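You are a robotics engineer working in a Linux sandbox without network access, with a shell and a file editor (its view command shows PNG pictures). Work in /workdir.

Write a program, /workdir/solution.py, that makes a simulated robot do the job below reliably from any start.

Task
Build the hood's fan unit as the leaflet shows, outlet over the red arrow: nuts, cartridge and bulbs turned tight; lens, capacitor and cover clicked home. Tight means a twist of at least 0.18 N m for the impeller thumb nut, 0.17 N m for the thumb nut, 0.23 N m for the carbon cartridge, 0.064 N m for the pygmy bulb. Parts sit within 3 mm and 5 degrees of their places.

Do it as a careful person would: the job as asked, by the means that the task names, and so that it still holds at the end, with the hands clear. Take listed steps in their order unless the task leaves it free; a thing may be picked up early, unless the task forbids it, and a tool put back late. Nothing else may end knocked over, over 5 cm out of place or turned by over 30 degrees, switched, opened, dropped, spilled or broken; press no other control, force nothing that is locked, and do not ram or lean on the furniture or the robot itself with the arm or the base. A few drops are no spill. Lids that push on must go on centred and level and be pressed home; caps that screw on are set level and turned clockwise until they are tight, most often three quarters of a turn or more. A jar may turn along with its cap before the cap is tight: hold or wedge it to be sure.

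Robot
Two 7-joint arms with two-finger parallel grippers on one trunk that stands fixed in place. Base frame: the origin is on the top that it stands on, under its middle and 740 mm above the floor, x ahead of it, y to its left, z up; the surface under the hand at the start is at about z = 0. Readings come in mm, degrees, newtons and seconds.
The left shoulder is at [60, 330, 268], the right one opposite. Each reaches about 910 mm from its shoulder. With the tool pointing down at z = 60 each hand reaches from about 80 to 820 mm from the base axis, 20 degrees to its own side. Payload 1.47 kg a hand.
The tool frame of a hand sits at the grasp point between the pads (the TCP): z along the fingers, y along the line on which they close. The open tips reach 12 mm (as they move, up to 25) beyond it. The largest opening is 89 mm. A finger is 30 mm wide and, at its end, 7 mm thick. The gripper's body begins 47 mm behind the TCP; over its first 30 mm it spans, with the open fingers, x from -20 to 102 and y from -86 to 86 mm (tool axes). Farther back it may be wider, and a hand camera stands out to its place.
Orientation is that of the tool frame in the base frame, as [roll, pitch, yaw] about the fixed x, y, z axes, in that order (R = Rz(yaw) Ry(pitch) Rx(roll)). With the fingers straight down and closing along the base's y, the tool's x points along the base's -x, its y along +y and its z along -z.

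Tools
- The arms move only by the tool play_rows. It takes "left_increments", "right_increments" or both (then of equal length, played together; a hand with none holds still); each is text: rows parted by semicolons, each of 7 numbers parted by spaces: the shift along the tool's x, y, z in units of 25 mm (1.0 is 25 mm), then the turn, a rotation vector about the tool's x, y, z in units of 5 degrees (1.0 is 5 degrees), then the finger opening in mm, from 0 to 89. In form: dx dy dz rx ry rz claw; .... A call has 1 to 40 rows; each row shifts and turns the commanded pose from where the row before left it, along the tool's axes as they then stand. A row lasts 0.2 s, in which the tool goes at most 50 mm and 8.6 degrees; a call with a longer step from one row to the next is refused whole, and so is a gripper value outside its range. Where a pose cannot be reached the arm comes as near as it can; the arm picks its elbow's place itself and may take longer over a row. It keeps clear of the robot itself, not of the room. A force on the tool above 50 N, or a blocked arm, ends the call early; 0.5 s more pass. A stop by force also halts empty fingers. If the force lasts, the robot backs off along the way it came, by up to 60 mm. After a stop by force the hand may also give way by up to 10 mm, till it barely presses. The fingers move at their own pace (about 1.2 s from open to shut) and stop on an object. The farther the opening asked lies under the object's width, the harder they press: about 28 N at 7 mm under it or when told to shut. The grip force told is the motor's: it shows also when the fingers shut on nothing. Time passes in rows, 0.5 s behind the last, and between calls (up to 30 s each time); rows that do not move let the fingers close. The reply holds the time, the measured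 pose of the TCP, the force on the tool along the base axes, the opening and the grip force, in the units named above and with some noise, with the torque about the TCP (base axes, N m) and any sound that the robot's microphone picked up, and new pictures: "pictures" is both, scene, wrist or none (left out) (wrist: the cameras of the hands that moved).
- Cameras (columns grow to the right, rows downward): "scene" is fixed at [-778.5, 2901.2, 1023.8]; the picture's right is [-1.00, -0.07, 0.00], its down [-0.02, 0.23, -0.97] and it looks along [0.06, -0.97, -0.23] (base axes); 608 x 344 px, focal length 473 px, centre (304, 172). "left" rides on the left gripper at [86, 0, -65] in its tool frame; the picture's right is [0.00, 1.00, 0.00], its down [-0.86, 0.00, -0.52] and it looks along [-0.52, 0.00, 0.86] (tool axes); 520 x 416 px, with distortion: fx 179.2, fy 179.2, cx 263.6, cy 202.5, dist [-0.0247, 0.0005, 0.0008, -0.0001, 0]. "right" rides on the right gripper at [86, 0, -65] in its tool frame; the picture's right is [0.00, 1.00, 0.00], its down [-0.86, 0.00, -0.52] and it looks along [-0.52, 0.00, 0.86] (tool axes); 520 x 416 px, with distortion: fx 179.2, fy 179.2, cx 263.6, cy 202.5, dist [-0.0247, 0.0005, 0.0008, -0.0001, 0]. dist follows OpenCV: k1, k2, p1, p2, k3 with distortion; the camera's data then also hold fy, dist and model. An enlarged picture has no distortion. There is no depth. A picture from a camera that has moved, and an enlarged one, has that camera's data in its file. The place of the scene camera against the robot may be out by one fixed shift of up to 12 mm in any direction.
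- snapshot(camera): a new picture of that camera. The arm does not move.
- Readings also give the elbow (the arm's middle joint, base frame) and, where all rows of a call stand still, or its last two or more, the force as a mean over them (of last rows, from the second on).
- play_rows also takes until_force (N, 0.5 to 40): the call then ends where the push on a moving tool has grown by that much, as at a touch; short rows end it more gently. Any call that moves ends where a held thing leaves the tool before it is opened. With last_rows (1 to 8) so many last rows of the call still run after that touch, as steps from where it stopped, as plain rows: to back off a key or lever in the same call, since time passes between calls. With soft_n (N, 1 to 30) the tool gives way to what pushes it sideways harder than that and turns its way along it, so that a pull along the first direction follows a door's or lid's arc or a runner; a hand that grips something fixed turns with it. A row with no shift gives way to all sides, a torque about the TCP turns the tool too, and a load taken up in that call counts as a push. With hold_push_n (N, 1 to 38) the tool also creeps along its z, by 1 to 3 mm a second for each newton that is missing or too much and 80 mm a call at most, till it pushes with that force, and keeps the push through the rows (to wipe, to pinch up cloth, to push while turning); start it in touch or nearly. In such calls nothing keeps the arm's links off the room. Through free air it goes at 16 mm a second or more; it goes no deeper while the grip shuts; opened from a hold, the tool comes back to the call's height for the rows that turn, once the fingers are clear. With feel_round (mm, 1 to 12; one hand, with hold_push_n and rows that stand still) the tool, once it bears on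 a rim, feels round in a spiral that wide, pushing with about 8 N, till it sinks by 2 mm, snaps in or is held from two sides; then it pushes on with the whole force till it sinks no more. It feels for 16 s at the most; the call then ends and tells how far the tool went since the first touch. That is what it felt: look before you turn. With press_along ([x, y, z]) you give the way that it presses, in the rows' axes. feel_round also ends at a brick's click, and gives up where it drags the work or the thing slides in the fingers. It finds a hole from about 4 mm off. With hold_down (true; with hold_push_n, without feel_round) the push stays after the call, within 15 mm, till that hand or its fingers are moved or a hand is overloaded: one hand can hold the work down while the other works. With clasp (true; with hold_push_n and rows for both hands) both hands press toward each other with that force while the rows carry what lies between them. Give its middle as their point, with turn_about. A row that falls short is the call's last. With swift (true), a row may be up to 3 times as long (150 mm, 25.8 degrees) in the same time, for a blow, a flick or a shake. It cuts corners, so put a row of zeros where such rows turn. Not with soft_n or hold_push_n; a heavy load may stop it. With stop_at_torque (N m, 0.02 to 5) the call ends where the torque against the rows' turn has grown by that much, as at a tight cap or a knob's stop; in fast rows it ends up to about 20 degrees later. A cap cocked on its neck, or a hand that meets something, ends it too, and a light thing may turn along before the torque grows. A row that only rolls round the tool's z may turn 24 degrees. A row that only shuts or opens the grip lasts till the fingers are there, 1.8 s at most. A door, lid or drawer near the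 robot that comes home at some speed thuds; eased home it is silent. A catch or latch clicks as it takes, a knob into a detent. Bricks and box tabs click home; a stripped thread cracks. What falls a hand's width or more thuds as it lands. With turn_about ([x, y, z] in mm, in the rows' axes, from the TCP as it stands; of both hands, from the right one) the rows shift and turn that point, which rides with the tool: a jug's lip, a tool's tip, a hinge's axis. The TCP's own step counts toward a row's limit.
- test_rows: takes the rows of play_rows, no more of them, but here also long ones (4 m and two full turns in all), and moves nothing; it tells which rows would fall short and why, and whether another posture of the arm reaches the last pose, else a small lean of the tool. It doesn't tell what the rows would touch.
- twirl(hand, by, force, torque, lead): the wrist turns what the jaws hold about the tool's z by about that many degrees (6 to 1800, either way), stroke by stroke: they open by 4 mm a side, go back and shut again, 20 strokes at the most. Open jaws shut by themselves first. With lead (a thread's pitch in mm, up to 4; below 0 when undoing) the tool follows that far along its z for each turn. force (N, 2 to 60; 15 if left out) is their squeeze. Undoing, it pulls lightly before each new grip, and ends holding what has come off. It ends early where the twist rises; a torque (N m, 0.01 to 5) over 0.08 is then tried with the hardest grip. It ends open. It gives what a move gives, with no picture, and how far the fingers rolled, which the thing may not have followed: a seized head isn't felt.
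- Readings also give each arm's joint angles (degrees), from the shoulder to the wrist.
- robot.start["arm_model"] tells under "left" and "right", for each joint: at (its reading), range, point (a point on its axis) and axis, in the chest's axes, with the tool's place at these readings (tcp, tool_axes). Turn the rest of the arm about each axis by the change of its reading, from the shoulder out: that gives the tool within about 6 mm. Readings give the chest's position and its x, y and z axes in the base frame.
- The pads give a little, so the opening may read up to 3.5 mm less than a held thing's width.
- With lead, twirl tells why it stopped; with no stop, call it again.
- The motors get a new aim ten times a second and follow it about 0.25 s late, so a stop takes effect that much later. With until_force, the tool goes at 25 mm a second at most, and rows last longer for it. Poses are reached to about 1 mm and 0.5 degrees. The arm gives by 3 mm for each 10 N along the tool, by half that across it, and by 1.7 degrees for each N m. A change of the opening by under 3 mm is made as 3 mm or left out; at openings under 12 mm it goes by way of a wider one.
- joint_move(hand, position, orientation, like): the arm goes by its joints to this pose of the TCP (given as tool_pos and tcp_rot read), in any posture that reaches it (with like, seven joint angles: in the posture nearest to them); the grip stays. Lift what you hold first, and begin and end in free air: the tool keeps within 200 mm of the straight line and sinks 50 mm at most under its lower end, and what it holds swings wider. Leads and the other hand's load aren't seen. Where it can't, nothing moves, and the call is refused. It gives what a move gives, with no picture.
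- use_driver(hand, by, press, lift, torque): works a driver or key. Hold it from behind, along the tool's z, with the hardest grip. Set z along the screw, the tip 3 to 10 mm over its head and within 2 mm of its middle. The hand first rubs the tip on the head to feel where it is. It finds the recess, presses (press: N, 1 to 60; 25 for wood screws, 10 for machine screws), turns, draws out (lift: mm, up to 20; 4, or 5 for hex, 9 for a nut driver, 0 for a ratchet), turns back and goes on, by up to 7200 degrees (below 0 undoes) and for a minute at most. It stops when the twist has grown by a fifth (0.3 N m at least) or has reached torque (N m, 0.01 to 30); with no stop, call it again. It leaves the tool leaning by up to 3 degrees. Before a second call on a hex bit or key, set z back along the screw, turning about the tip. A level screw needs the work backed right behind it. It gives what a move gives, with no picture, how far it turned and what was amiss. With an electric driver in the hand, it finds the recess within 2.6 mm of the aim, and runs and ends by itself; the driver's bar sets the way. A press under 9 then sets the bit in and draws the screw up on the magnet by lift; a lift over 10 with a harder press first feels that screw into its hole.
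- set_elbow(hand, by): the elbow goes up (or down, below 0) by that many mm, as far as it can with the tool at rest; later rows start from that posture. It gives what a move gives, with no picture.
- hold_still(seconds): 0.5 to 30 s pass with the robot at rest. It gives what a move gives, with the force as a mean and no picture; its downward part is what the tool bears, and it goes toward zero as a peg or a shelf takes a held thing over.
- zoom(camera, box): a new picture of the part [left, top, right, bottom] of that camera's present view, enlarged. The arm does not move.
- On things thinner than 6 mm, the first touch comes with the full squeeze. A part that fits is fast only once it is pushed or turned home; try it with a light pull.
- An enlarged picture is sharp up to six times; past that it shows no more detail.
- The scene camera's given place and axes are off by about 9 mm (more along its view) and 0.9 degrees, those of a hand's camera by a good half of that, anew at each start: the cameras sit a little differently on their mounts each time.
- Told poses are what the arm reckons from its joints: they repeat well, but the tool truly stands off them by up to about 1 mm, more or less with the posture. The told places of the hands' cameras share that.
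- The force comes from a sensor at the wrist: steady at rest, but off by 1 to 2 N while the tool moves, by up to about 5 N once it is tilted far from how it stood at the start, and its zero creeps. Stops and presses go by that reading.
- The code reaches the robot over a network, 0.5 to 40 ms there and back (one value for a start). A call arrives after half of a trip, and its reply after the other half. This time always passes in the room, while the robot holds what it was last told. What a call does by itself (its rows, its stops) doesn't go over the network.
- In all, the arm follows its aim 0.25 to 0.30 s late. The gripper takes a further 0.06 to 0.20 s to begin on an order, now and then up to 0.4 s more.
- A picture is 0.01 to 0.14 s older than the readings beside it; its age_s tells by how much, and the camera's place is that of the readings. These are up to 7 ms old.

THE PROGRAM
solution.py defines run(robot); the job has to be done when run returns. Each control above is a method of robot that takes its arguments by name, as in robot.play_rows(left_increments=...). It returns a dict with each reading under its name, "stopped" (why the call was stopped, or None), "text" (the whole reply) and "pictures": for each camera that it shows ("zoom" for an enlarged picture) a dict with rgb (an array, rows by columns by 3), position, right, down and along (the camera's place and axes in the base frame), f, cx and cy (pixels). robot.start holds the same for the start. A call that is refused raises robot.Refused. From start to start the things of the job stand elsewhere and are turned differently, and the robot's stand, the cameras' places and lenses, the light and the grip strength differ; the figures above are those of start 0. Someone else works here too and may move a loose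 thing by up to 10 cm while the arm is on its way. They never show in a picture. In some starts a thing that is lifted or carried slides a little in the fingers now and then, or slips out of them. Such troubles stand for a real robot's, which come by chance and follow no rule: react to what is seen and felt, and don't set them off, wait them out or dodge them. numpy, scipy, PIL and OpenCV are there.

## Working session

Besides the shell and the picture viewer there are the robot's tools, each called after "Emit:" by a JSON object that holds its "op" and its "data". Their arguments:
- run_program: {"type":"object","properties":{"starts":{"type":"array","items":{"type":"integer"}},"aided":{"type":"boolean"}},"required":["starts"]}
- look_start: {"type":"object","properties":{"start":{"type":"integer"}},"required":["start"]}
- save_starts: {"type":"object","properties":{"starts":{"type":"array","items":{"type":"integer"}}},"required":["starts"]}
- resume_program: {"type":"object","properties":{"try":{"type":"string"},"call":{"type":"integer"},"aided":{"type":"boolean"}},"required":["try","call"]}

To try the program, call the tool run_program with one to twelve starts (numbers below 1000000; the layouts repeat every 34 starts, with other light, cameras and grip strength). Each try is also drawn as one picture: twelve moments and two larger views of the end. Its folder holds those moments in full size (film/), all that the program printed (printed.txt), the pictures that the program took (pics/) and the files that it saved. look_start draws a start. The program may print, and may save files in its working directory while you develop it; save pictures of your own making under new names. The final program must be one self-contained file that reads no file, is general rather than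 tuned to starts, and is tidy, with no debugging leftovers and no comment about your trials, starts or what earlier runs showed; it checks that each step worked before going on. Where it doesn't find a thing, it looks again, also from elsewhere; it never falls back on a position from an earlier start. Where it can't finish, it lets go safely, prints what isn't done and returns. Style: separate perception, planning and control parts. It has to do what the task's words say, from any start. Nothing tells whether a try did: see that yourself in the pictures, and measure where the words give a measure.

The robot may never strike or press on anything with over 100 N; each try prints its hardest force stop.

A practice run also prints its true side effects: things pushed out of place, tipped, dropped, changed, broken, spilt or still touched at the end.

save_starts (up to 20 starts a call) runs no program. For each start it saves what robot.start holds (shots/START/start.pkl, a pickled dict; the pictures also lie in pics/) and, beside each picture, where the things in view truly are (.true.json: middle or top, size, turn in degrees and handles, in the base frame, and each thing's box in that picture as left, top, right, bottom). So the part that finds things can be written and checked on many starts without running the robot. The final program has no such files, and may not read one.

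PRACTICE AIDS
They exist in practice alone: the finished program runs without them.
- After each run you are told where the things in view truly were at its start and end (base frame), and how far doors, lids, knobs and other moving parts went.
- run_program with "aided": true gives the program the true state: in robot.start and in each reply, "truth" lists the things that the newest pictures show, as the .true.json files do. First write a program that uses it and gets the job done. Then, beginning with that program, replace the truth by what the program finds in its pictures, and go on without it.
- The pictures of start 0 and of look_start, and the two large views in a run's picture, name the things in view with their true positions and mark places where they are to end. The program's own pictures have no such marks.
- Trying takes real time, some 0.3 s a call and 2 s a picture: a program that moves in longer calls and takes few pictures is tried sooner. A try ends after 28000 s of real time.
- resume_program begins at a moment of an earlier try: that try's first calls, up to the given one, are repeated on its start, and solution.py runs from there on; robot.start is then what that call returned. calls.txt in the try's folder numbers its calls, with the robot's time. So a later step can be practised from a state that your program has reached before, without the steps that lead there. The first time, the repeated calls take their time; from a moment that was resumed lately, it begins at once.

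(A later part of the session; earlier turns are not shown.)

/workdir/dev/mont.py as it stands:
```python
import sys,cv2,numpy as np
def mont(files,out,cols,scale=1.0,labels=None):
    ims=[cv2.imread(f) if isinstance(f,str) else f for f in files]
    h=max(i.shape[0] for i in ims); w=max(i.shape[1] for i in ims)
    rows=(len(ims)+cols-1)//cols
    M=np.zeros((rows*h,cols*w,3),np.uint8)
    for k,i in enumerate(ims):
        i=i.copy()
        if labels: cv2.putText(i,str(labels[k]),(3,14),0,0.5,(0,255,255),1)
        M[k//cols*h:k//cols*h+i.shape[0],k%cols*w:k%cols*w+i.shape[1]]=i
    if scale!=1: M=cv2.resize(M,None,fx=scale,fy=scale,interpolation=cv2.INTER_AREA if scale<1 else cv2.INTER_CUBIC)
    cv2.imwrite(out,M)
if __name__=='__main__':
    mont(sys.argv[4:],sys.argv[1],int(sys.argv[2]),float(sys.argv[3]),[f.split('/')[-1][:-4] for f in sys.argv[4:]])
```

```bash
cd /workdir; awk '/SAVED before guard/{p=1} /SAVED before thumb nut 1/{p=0} p' runs/038_start159/printed.txt | grep -v "sighted \[\]\|turned\|measured\|stroke\|confirm [^g]\|REFUSED\|no glide" | cut -c1-170 | head -50; awk '/SAVED before thumb nut 2/{p=1} /SAVED before cartr/{p=0} p' runs/038_start159/printed.txt | grep "sweep\|turned\|stroke" | awk '{printf "%s %s %s %s | ", $3,$4,$5,$6}' | cut -c1-3500
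```

```text
[330 521] #### SAVED before guard real 809 cpu 74 mem 365
[330 521] == guard left 21 0.276 0.466 True
[333 530] confirm guard [ 1.64 -3.  ] 0.933 375 0.0
[336 534] confirm guard [0.61 0.67] 0.91 346 0.0
[341 542] gripped [0.09 0.65 0.58] 23.6 23.8 27.4 [-0.2  0.  -0.1]
[342 542] confirm guard [0.79 0.18] 0.881 311 0.0
[346 548] in hand [-1.14  0.15  2.4 ] [0.12 0.94 0.24] 0.502 311
[347 548] plate [ 1.34 -0.7   0.74] [-0.  -0.  -0.2] 0.965 790
[351 553] pushed 3 [ 0.83 -0.21 20.26] [-0.2  0.   0.4]
[353 560] pushed 8 [ 2.83  3.89 11.16] [0.2 0.4 0. ]
[355 570] pushed 8 [7.53 4.39 1.46] [ 0.  -0.5  0.1]
[359 573] on guide 0 [0.84 0.36 0.01] 0.363 333
[359 573] on guide 4 [ 0.4  -0.06  2.9 ] 0.309 333
[359 573] on guide 8 [0.08 0.32 7.72] 0.3 333
[359 573] on guide 12 [ 0.29  0.13 10.53] 0.329 337
[359 573] on guide 16 [-0.64 -0.1  16.4 ] 0.268 355
[359 573] on guide 20 [ 0.2  -0.15 19.7 ] 0.285 354
[359 573] fitted guard True False [8.07 3.92 1.45]
guard: the guard isn't home
[373 582] plate match [ 0.72 -0.47] 0.873 2532
[379 591] on guide 0 [ 0.79 -0.08 -0.5 ] 0.329 709
[379 591] on guide 4 [ 0.28 -0.27  2.16] 0.314 710
[379 591] on guide 8 [ 0.76 -0.1   8.56] 0.31 730
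[379 591] on guide 12 [ 0.04  0.22 10.36] 0.311 731
[379 591] on guide 16 [-0.04 -0.1  15.04] 0.267 765
[379 591] on guide 20 [-0.27  0.1  20.03] 0.272 765
[379 591] fitted guard True False [8.07 3.92 1.45]
[397 611] fallen [(0.9, [332.0, 308.0, 113.0], 0), (0.9, [332.0, 308.0, 113.0], 0), (0.85, [332.0, 308.0, 113.0], 0), (0.85, [332.0, 308.0, 113.0], 0), (0.68, [332.0, 308
[397 611] confirm guard [-0.02 -0.  ] 0.938 1090 0.0
[397 611] == guard left 24 0.321 0.445 True
[400 646] confirm guard [0.53 0.88] 0.898 354 0.0
[402 650] confirm guard [ 0.04 -0.51] 0.877 302 0.0
[404 654] gripped [1.06 0.51 0.48] 23.6 23.8 22.4 [-0.1  0.   0.2]
[405 654] confirm guard [ 0.97 -0.81] 0.828 296 0.009
[409 657] in hand [ 0.26  0.05 -0.5 ] [0.03 0.04 0.13] 0.895 325
[410 657] plate [-0.5   0.45 -0.18] [0.   0.   0.24] 0.965 1650
[412 661] pushed 3 [0.76 0.09 0.31] [-0.1 -0.2  0.3]
[416 664] on guide 0 [ 0.79 -0.01  0.21] 0.915 340
[416 664] fitted guard True True [ 0.79 -0.01  0.21]
sweep right -150.0 150.0 | turned 285.2 False 0.0 | stroke [0.68 0.39 5.12] | turned 300.259 False 0.0 | stroke [0.34 0.45 4.43] | turned 300.059 False 0.0 | stroke [0.41 0.39 3.41] | turned 300.259 False 0.0 | stroke [0.51 0.4 2.53] | turned 300.259 False 0.0 | stroke [0.24 0.46 1.68] | turned 300.259 False 0.0 | stroke [0.2 0.49 1.14] | turned 300.259 False 0.0 | stroke [0.26 0.52 0.13] | turned 77.459 True 0.0 | turned 4.5 True 0.05 | turned 4.5 True 0.07 | turned 4.801 True 0.1 | turned 4.5 True 0.11 | turned 4.601 True 0.1 | turned 4.5 True 0.1 | turned 4.4 True 0.14 | turned 4.4 True 0.25 | turned 4.4 True 0.16 | turned 4.7 True 0.04 | turned 4.601 True 0.14 | turned 4.801 True 0.1 | turned 5.101 True -0.03 | turned 4.501 True 0.08 | turned 4.701 True 0.28 | turned 4.702 True 0.17 | turned 4.501 True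 0.22 | turned 4.801 True 0.12 | turned 4.801 True 0.03 | turned 4.901 True 0.09 | turned 4.401 True 0.19 | turned 4.301 True 0.19 | turned 4.401 True 0.18 | turned 4.501 True 0.13 | turned 4.901 True 0.02 | turned 4.5 True 0.0 | turned 4.5 True 0.15 | turned 4.5 True 0.21 | turned 4.6 True 0.2 | turned 4.7 True 0.11 | turned 4.5 True 0.09 | turned 4.7 True 0.07 | turned 4.6 True 0.12 | turned 4.5 True 0.28 | turned 4.5 True 0.17 | turned 4.6 True 0.15 | turned 4.6 True 0.1 | turned 4.901 True 0.03 | turned 4.601 True 0.13 | turned 4.501 True 0.32 | turned 4.601 True 0.16 | turned 4.501 True 0.09 | turned 4.702 True 0.07 | stroke [ 0.16 0.48 | turned 4.559 True 0.15 | turned 4.159 True 0.21 | turned 4.359 True 0.13 | turned 4.559 True 0.12 | turned 4.659 True 0.04 | turned 4.559 True 0.04 | turned 4.359 True 0.13 | turned 4.259 True 0.28 | turned 4.559 True 0.19 | turned 4.358 True 0.14 | turned 4.859 True 0.12 | turned 4.858 True 0.06 | turned 4.559 True 0.12 | turned 4.158 True 0.2 | turned 4.458 True 0.2 | turned 4.758 True 0.16 | turned 4.558 True 0.11 | turned 4.859 True 0.06 | turned 4.659 True 0.12 | turned 4.359 True 0.2 | turned 4.359 True 0.22 | turned 4.559 True 0.16 | turned 4.359 True 0.15 | turned 4.76 True 0.06 | turned 4.56 True 0.08 | turned 4.16 True 0.25 | turned 4.46 True 0.18 | turned 4.56 True 0.15 | turned 4.559 True 0.11 | turned 4.659 True 0.06 | turned 4.659 True 0.04 | turned 4.259 True 0.27 | turned 4.559 True 0.2 | turned 4.459 True 0.14 | turned 4.359 True 0.09 | turned 4.559 True 0.05 | turned 4.759 True 0.03 | turned 4.459 True 0.11 | turned 4.559 True 0.2 | sweep right -150.0 150.0 | turned 11.759 True 0.0 | turned 4.7 True 0.15 | turned 4.7 True 0.19 | turned 4.7 True 0.13 | turned 4.7 True -0.02 | turned 4.599 True 0.06 | turned 4.699 True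 0.23 | turned 4.399 True 0.21 | turned 4.699 True 0.13 | turned 4.9 True 0.06 | turned 4.8 True -0.03 | turned 4.799 True 0.05 | turned 4.799 True 0.1 | turned 4.6 True 0.21 | turned 4.7 True 0.17 | turned 4.8 True 0.05 | turned 4.6 True 0.03 | turned 5.1 False -0.02 | turned 2.4 True 0.0 | turned 4.3 True 0.19 | turned 4.4 True 0.1 | turned 4.5 True 0.18 | turned 4.801 True 0.06 | turned 4.701 True 0.06 | turned 4.601 True 0.15 | turned 4.301 True 0.19 | turned 4.401 True 0.13 | turned 4.501 True 0.14 | turned 4.701 True 0.11 | turned 4.701 True 0.08 | turned 4.701 True 0.03 | turned 4.201 True 0.19 | turned 4.501 True 0.24 | turned 4.401 True 0.22 | turned 4.601 True 0.12 | turned 4.7 True 0.06 | turned 4.7 True 0.09 | turned 4.4 True 0.27 | turned 4.4 True 0.19 | turned 4.5 True 0.13 | turned 4.699 True 0.12 | turned 4.699 True 0.1 | turned 4.799 True 0.05 | turn
```

```bash
cd /workdir; cat > dev/tw.py <<'EOF'
import re,glob,sys,numpy as np
for f in sorted(sum((glob.glob('runs/%s*/printed.txt'%a) for a in sys.argv[2:]),[])):
    seat=None; seq=[]; zs=[]
    for l in open(f):
        m=re.search(r'SAVED before (.*) real',l)
        if m: seat=m.group(1)
        m=re.search(r'turned (\S+) (\w+) (\S+)',l)
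        if m:
            if m.group(2)=='True' and abs(float(m.group(1)))<7: seq.append(float(m.group(3)))
            else: seq=seq+[np.nan] if seq else seq
        m=re.search(r'stroke .* (\S+)$',l)
        if m: zs.append(float(m.group(1)))
        if ' fitted ' in l and seq:
            if sys.argv[1] in seat: print(f[5:17],seat[:11].ljust(11),'z%.3f'%np.std(zs or [0]),len(seq),' '.join('/' if np.isnan(x) else '%d'%round(100*x) for x in seq[-34:]))
            seq=[]; zs=[]
EOF
python dev/tw.py nut 034 038 | cut -c1-170; python dev/tw.py cart 034 038 | cut -c1-170;  python dev/tw.py bulb 034 038 | cut -c1-170
```

```text
034_start102 impeller nu z0.006 7 12 12 20 23 22 31 29
034_start113 impeller nu z0.006 6 10 13 17 22 29 26
034_start113 thumb nut 1 z0.004 23 21 17 20 14 19 15 4 12 24 23 16 12 10 11 23 23 18 17 9 9 19 26 24
034_start113 thumb nut 2 z0.005 15 10 16 14 14 21 17 24 15 15 6 16 10 15 29 24
034_start119 impeller nu z0.003 12 5 7 9 13 20 22 26 22 24 23 26 32
034_start119 thumb nut 1 z0.000 5 2 13 21 25 26
034_start119 thumb nut 2 z0.000 15 -1 2 6 5 10 19 31 21 23 16 19 9 5 22 32
034_start126 impeller nu z0.005 15 7 11 15 18 19 25 22 21 19 24 23 24 17 24 22
034_start126 thumb nut 1 z0.005 18 1 5 17 22 19 18 8 4 16 20 27 21 11 8 5 18 25 27
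034_start126 thumb nut 2 z0.000 35 5 -1 / 0 20 13 11 15 25 -2 13 -2 3 20 28 20 7 13 -2 16 23 18 2 2 / 0 17 25 13 12 1 -3 25 25
034_start131 impeller nu z0.005 10 12 13 16 24 21 23 14 24 27 28
034_start131 thumb nut 1 z0.009 42 2 -2 20 21 21 6 6 4 16 24 12 22 3 2 11 22 26 22 13 8 5 21 27 13 15 -2 -2 21 20 16 12 3 13 34
034_start131 thumb nut 2 z0.008 68 27 18 14 17 10 6 14 18 12 3 0 / 0 16 17 15 13 6 19 30 21 17 17 10 -15 20 22 21 12 2 9 22 24 21
034_start133 impeller nu z0.005 15 8 10 17 18 21 21 22 26 21 26 23 24 21 21 24
034_start133 thumb nut 1 z0.005 3 11 26 27
034_start133 thumb nut 2 z0.007 6 7 14 18 10 24 30
034_start134 impeller nu z0.004 6 13 14 24 22 30 32
034_start134 thumb nut 1 z0.005 9 4 6 8 4 5 9 22 25 28
034_start134 thumb nut 2 z0.003 23 9 16 13 17 25 14 12 9 3 19 25 18 6 12 9 17 22 11 8 5 19 33 26
038_start140 impeller nu z0.000 12 11 17 22 23 18 24 22 21 21 16 32 32
038_start140 thumb nut 1 z0.009 64 13 23 22 0 2 8 4 27 13 23 10 9 9 19 17 22 15 9 3 16 25 17 14 11 7 21 21 17 16 11 8 10 24 27
038_start140 thumb nut 2 z0.005 82 19 24 20 14 9 8 17 20 20 18 11 8 27 22 16 10 -5 12 20 19 14 8 -7 13 28 18 15 13 3 12 24 18 14 12
038_start140 thumb nut 2 z0.000 37 9 8 16 25 16 11 7 -3 18 21 18 14 11 -6 19 23 23 13 8 1 19 15 17 11 11 -3 17 14 16 3 13 -5 16 34
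038_start142 impeller nu z0.003 15 4 9 12 19 22 18 16 23 16 22 21 23 18 17 22
038_start142 thumb nut 1 z0.005 31 3 8 10 12 12 11 15 2 4 14 18 20 13 11 8 5 14 19 10 10 8 -1 16 20 12 8 5 3 7 26 26
038_start142 thumb nut 2 z0.003 60 3 / 0 17 16 9 -4 -5 20 13 13 15 5 -7 10 18 13 12 2 4 7 25 12 11 2 6 22 18 14 9 6 12 27 24
038_start144 impeller nu z0.005 5 9 16 19 26 26
038_start144 thumb nut 1 z0.005 4 9 17 27 32
038_start144 thumb nut 2 z0.007 6 8 11 14 15 25 27
038_start148 impeller nu z0.000 9 8 10 16 20 23 24 24 25 28
038_start148 thumb nut 1 z0.004 53 -4 -1 12 15 11 11 8 -3 14 18 13 10 7 4 18 18 13 11 11 -2 14 18 16 9 6 20 31 10 12 11 5 14 30 24
038_start148 thumb nut 2 z0.005 18 10 11 16 15 7 6 5 14 14 25 22 12 13 9 -3 13 25 25
038_start149 impeller nu z0.005 8 16 23 22 27 24 19 28 37
038_start149 thumb nut 1 z0.005 61 8 0 11 24 19 10 0 -9 26 15 13 15 9 13 18 21 18 16 10 7 20 19 12 17 9 7 24 12 22 10 -2 -9 25 29
038_start149 thumb nut 2 z0.005 12 0 10 9 20 10 13 5 10 17 15 26 26
038_start159 impeller nu z0.008 9 6 8 12 15 21 17 20 25 29
038_start159 thumb nut 1 z0.008 35 23 25 12 17 12 2 4 9 31 11 12 8 4 -9 18 7 9 8 13 21 29 17 16 12 6 17 23 24 22 11 9 15 30 27
038_start159 thumb nut 2 z0.009 82 4 13 28 19 14 12 6 12 20 20 16 11 6 12 20 22 16 15 6 8 25 18 15 11 6 4 27 20 14 9 5 3 11 20
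038_start159 thumb nut 2 z0.000 62 8 3 19 24 22 12 6 9 27 19 13 12 10 5 19 20 17 11 6 1 20 16 22 14 8 0 19 18 22 -4 5 20 23 20
034_start113 cartridge   z0.000 12 12 14 16 16 18 20 22 22 22 22 24 52
034_start119 cartridge   z0.000 12 17 17 19 22 22 22 25 21 23 28 25 52
034_start126 cartridge   z0.000 13 12 14 16 17 17 20 20 21 22 22 23 19 76
034_start131 cartridge   z0.000 14 12 -1 14 3 20 17 0 18 23 23 4 23 7 64
034_start133 cartridge   z0.000 12 16 15 16 18 21 20 22 24 25 23 21 60
034_start134 cartridge   z0.000 12 15 14 18 2 13 18 5 23 11 24 12 69
038_start140 cartridge   z0.000 10 16 16 16 18 20 22 22 20 22 52
038_start142 cartridge   z0.000 13 16 17 18 18 21 23 24 25 26 25 26 26 67
038_start144 cartridge   z0.000 13 16 13 16 18 20 22 23 23 25 25 23 24 77
038_start148 cartridge   z0.000 10 20 20 22 22 24 26 26 24 26 50
038_start149 cartridge   z0.000 13 14 14 13 16 19 21 20 21 22 22 24 24 74
038_start159 cartridge   z0.000 13 18 17 19 20 21 25 25 26 27 27 26 26 67
034_start113 bulb 1      z0.004 6 8 8 10 10 21 34
034_start113 bulb 2      z0.000 7 0 8 7 9 10 8 33
034_start119 bulb 1      z0.000 6 0 9 10 11 8 55
034_start119 bulb 2      z0.004 5 3 4 7 8 39
034_start126 bulb 1      z0.000 5 9 10 10 9 44
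034_start126 bulb 2      z0.000 6 6 8 10 10 10 41
034_start131 bulb 1      z0.004 5 9 12 12 10 37
034_start131 bulb 1      z0.000 4 0 8 13 35
034_start131 bulb 2      z0.004 3 10 11 39
034_start133 bulb 1      z0.000 3 12 9 43
034_start133 bulb 2      z0.004 3 8 7 29
034_start134 bulb 1      z0.004 7 0 3 9 10 11 9 42
034_start134 bulb 2      z0.004 5 9 9 11 12 40
038_start140 bulb 1      z0.004 5 10 10 12 19 49
038_start140 bulb 2      z0.004 4 10 10 10 43
038_start142 bulb 1      z0.007 5 10 12 10 9 34
038_start142 bulb 2      z0.004 5 8 11 11 9 41
038_start144 bulb 1      z0.000 8 0 3 5 7 7 9 10 41
038_start144 bulb 2      z0.004 7 0 8 8 9 11 12 43
038_start148 bulb 1      z0.000 4 8 7 10 38
038_start148 bulb 2      z0.004 8 0 4 0 10 3 3 21 43
038_start149 bulb 1      z0.004 4 8 11 8 42
038_start149 bulb 2      z0.004 5 4 6 7 8 39
038_start159 bulb 1      z0.004 4 11 12 13 39
038_start159 bulb 2      z0.007 6 9 6 10 12 9 40
```

```bash
cd /workdir; python dev/mont.py v/a.png 2 1.2 runs/038_start159/f_c0336*guard* runs/038_start159/f_c0342*guard* runs/038_start159/f_c0346*guard* runs/038_start159/f_c0359*guard*0*.jpg 2>/dev/null || python dev/mont.py v/a.png 2 1.2 runs/038_start159/f_c0336*guard* runs/038_start159/f_c0342*guard* runs/038_start159/f_c0346*guard* $(ls runs/038_start159/f_c0359*guard* | head -1); sed -n 336,346p runs/038_start159/calls.txt; grep -h "in hand" runs/03[48]*/printed.txt | awk '{print $(NF-1)}' | sort -n | awk '{a[NR]=$1} END{for(i=1;i<=25;i++) printf "%s ",a[i]; print "... median",a[int(NR/2)],NR}'; grep -h "in hand" runs/03[48]*/printed.txt | tr -d '[]' | awk '{m=0; for(i=5;i<=10;i++){v=$i<0?-$i:$i; if(v>m)m=v}; if(m>2.9) print}'
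```

```text
336 534.5 s zoom
337 535.6 s play_rows
338 536.6 s play_rows
339 537.6 s play_rows
340 539.5 s play_rows
341 541.6 s play_rows
342 541.6 s zoom
343 543.7 s play_rows
344 543.9 s test_rows
345 548.1 s play_rows
346 548.1 s zoom
0.27 0.375 0.417 0.422 0.444 0.467 0.489 0.49 0.5 0.502 0.511 0.521 0.532 0.538 0.542 0.543 0.549 0.549 0.556 0.562 0.567 0.571 0.58 0.6 0.601 ... median 0.829 242
522 807 in hand  0.33 -0.26  3.02  0.39 -0.6  -0.37 0.6 250
707 1095 in hand  2.91 -0.18 -3.02 0.42 0.52 0.42 0.83 153
723 1123 in hand 0.78 0.03 1.47 -0.1  -5.39 -0.16 0.878 139
142 212 in hand -3.11 -0.2   4.36  0.38 -3.47  0.02 0.733 45
732 1205 in hand  3.05 -0.54  2.85 -0.9  -3.6  -0.36 0.99 622
107 134 in hand -3.61  0.23  3.01 -0.45  1.11 -0.01 0.66 50
117 151 in hand -0.43 -0.01 -1.11 -0.01 -3.25  0.   0.549 51
437 691 in hand 0.2  0.28 4.55  0.4   0.38 -0.43 0.567 319
999 1582 in hand  0.55  0.24 -1.13 -0.32  3.21  0.32 1.0 43
1061 1673 in hand 0.26 0.28 1.09 -0.02 -4.17  0.08 0.723 137
152 226 in hand -4.29 -0.01  2.54 0.02 1.42 0.   0.733 45
230 325 in hand  0.82 -0.29  2.11 -0.36 -3.76 -0.72 0.27 293
230 325 in hand  1.02 -1.29  5.49  0.27  0.12 -0.12 0.786 299
737 1085 in hand -1.29  0.21  3.84 -0.08  2.05 -0.05 0.993 138
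```

View /workdir/v/a.png

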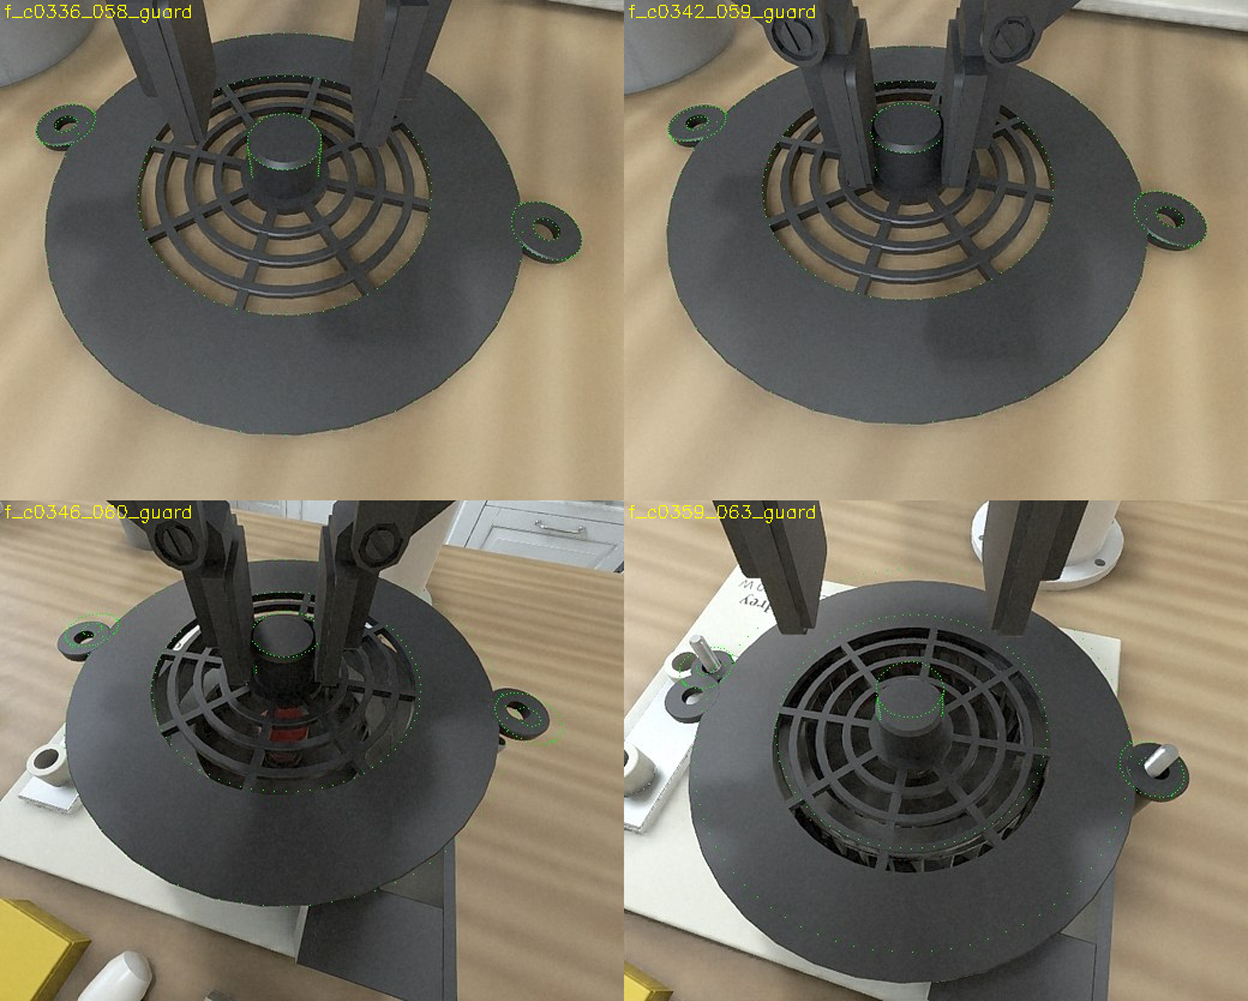

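```bash
cd /workdir; rm -rf /tmp/src_038; cp -r src /tmp/src_038; cat dev/ed.py; sed -n 262,283p src/c_perception.py; for f in $(grep -l "in hand \[-[34]\.[0-9]* *-*0\.[0-9]* *[234]\." runs/03[48]*/printed.txt); do echo $f; grep -B3 -A9 "in hand \[-[34]\.[0-9]* *-*0\.[0-9]* *[234]\." $f | grep -v STOPPED | cut -c1-120; done
```

```text
class F:
    def __init__(s,p): s.p='/workdir/'+p; s.s=open(s.p).read()
    def __enter__(s): return s
    def __exit__(s,t,*a):
        if t is None: open(s.p,'w').write(s.s)
    def rep(s,a,b):
        assert s.s.count(a)==1,(s.s.count(a),a)
        s.s=s.s.replace(a,b)
    def cut(s,a,b,new):
        assert s.s.count(a)==1,(s.s.count(a),a)
        i=s.s.index(a); j=s.s.index(b,i) if b else len(s.s); s.s=s.s[:i]+new+s.s[j:]

    def shares(self, colour, points, cells):
        """The colour's share at each of the points, as seen from each of the cells."""
        offsets = np.round(points[:, :2] / CELL).astype(int) @ [self.size[1], 1]
        storeys = np.round(points[:, 2] / STOREY).astype(int)
        return np.array([self.count(colour, storey).take(cells + offset) for offset, storey in zip(offsets, storeys)],
                        np.float32)

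    def wooden_top(self):
        """Two corners of the largest stretch of wood."""
        wood = ndimage.binary_opening(self.count("wood", 0) > 0.5, iterations=3)
        labels = ndimage.label(wood)[0]
        cells = np.argwhere(labels == np.bincount(labels[wood]).argmax())
        return self.places([cells.min(0) + 2, cells.max(0) - 2])

    def guesses(self, part, rest, count):
        """The poses at which the colours best match a part in this rest, with their scores."""
        def shown(colour, points, unseen):
            return self.shares(colour, points, live) + unseen * (1 - self.shares("any", points, live))

        inside, rim, ring = template(part, rest)
        main, reach = next(iter(inside)), np.linalg.norm(ring[:, :2], axis=1).max()
runs/034_start131/printed.txt
[137 204] gripped [-0.17  0.46  0.7 ] 14.8 17.8 17.7 [-0.5 -0.3  0.3]
[138 204] confirm grommet [0.91 0.47] 0.696 46 0.086
[142 212] in hand [-0.42 -0.06  0.24] [0.12 0.   0.01] 0.489 45
[142 212] in hand [-3.11 -0.2   4.36] [ 0.38 -3.47  0.02] 0.733 45
[143 212] plate [-1.73 -0.62 -2.98] [ 0.   -0.    1.08] 0.968 1293
[147 217] pushed 3 [ 0.62  0.15 15.57] [-0.1 -0.2  0.4]
[148 218] pushed 8 [ 0.92  0.15 14.57] [-0.1 -0.4  0.1]
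[150 228] pushed 8 [-3.98 -2.65 -3.73] [ 0.1  0.2 -0.3]
[153 231] on guide 0 [-0.08 -0.31  0.69] 0.984 64
[153 231] fitted grommet 2 True True [-0.08 -0.31  0.69]
[153 231] #### SAVED before grommet 3 real 398 cpu 47 mem 318
[153 231] == grommet 3 left 0 0.001 0.011 True
runs/038_start142/printed.txt
[102 129] gripped [ 0.04  0.19 -0.1 ] 16.0 17.8 13.3 [ 0.2 -0.2  0.1]
[103 129] confirm grommet [-0.44 -0.15] 0.771 48 0.434
[107 134] in hand [-0.52  0.07  0.18] [-0.04  0.18 -0.01] 0.49 49
[107 134] in hand [-3.61  0.23  3.01] [-0.45  1.11 -0.01] 0.66 50
[108 134] plate [-0.59 -0.81  0.39] [-0.    0.   -0.75] 0.94 982
[110 138] pushed 3 [ 0.07  0.26 16.3 ] [ 0.3 -0.2  0.3]
[111 139] pushed 8 [-0.13  0.06 15.9 ] [ 0.3 -0.1  0.2]
[113 149] pushed 8 [-0.63  0.36  9.8 ] [ 0.5 -0.3  0.7]
[117 151] in hand [-0.43 -0.01 -1.11] [-0.01 -3.25  0.  ] 0.549 51
[118 151] plate [-0.33  0.13 -0.2 ] [ 0.   -0.    0.04] 0.926 1006
[120 155] pushed 3 [ 0.23  0.12 12.3 ] [ 0.4 -0.4  0.6]
[121 156] pushed 8 [ 0.23  0.12 12.3 ] [0.  0.2 0.8]
runs/038_start148/printed.txt
[147 216] gripped [-0.29 -0.01  0.6 ] 15.2 17.8 12.5 [-0.2 -0.2 -0.4]
[148 216] confirm grommet [ 0.91 -1.11] 0.778 45 0.075
[152 226] in hand [-0.64  0.05 -0.49] [-0.05 -0.29 -0.01] 0.467 45
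[152 226] in hand [-4.29 -0.01  2.54] [0.02 1.42 0.  ] 0.733 45
[153 226] plate [ 1.11  0.06 -0.34] [ 0.   -0.   -0.05] 0.907 1245
[155 229] pushed 3 [ 0.2  -0.31 16.49] [-0.1  0.   0.3]
[156 230] pushed 8 [ 0.2  -0.11 16.09] [-0.2 -0.1 -0.4]
[158 238] pushed 8 [-2.5   3.19 -3.41] [0.  0.1 0.7]
[162 241] on guide 0 [0.04 0.29 0.5 ] 0.921 63
[162 241] fitted grommet 3 True True [0.04 0.29 0.5 ]
[162 241] #### SAVED before motor real 400 cpu 48 mem 345
[162 241] == motor left 21 0.195 0.006 True
```

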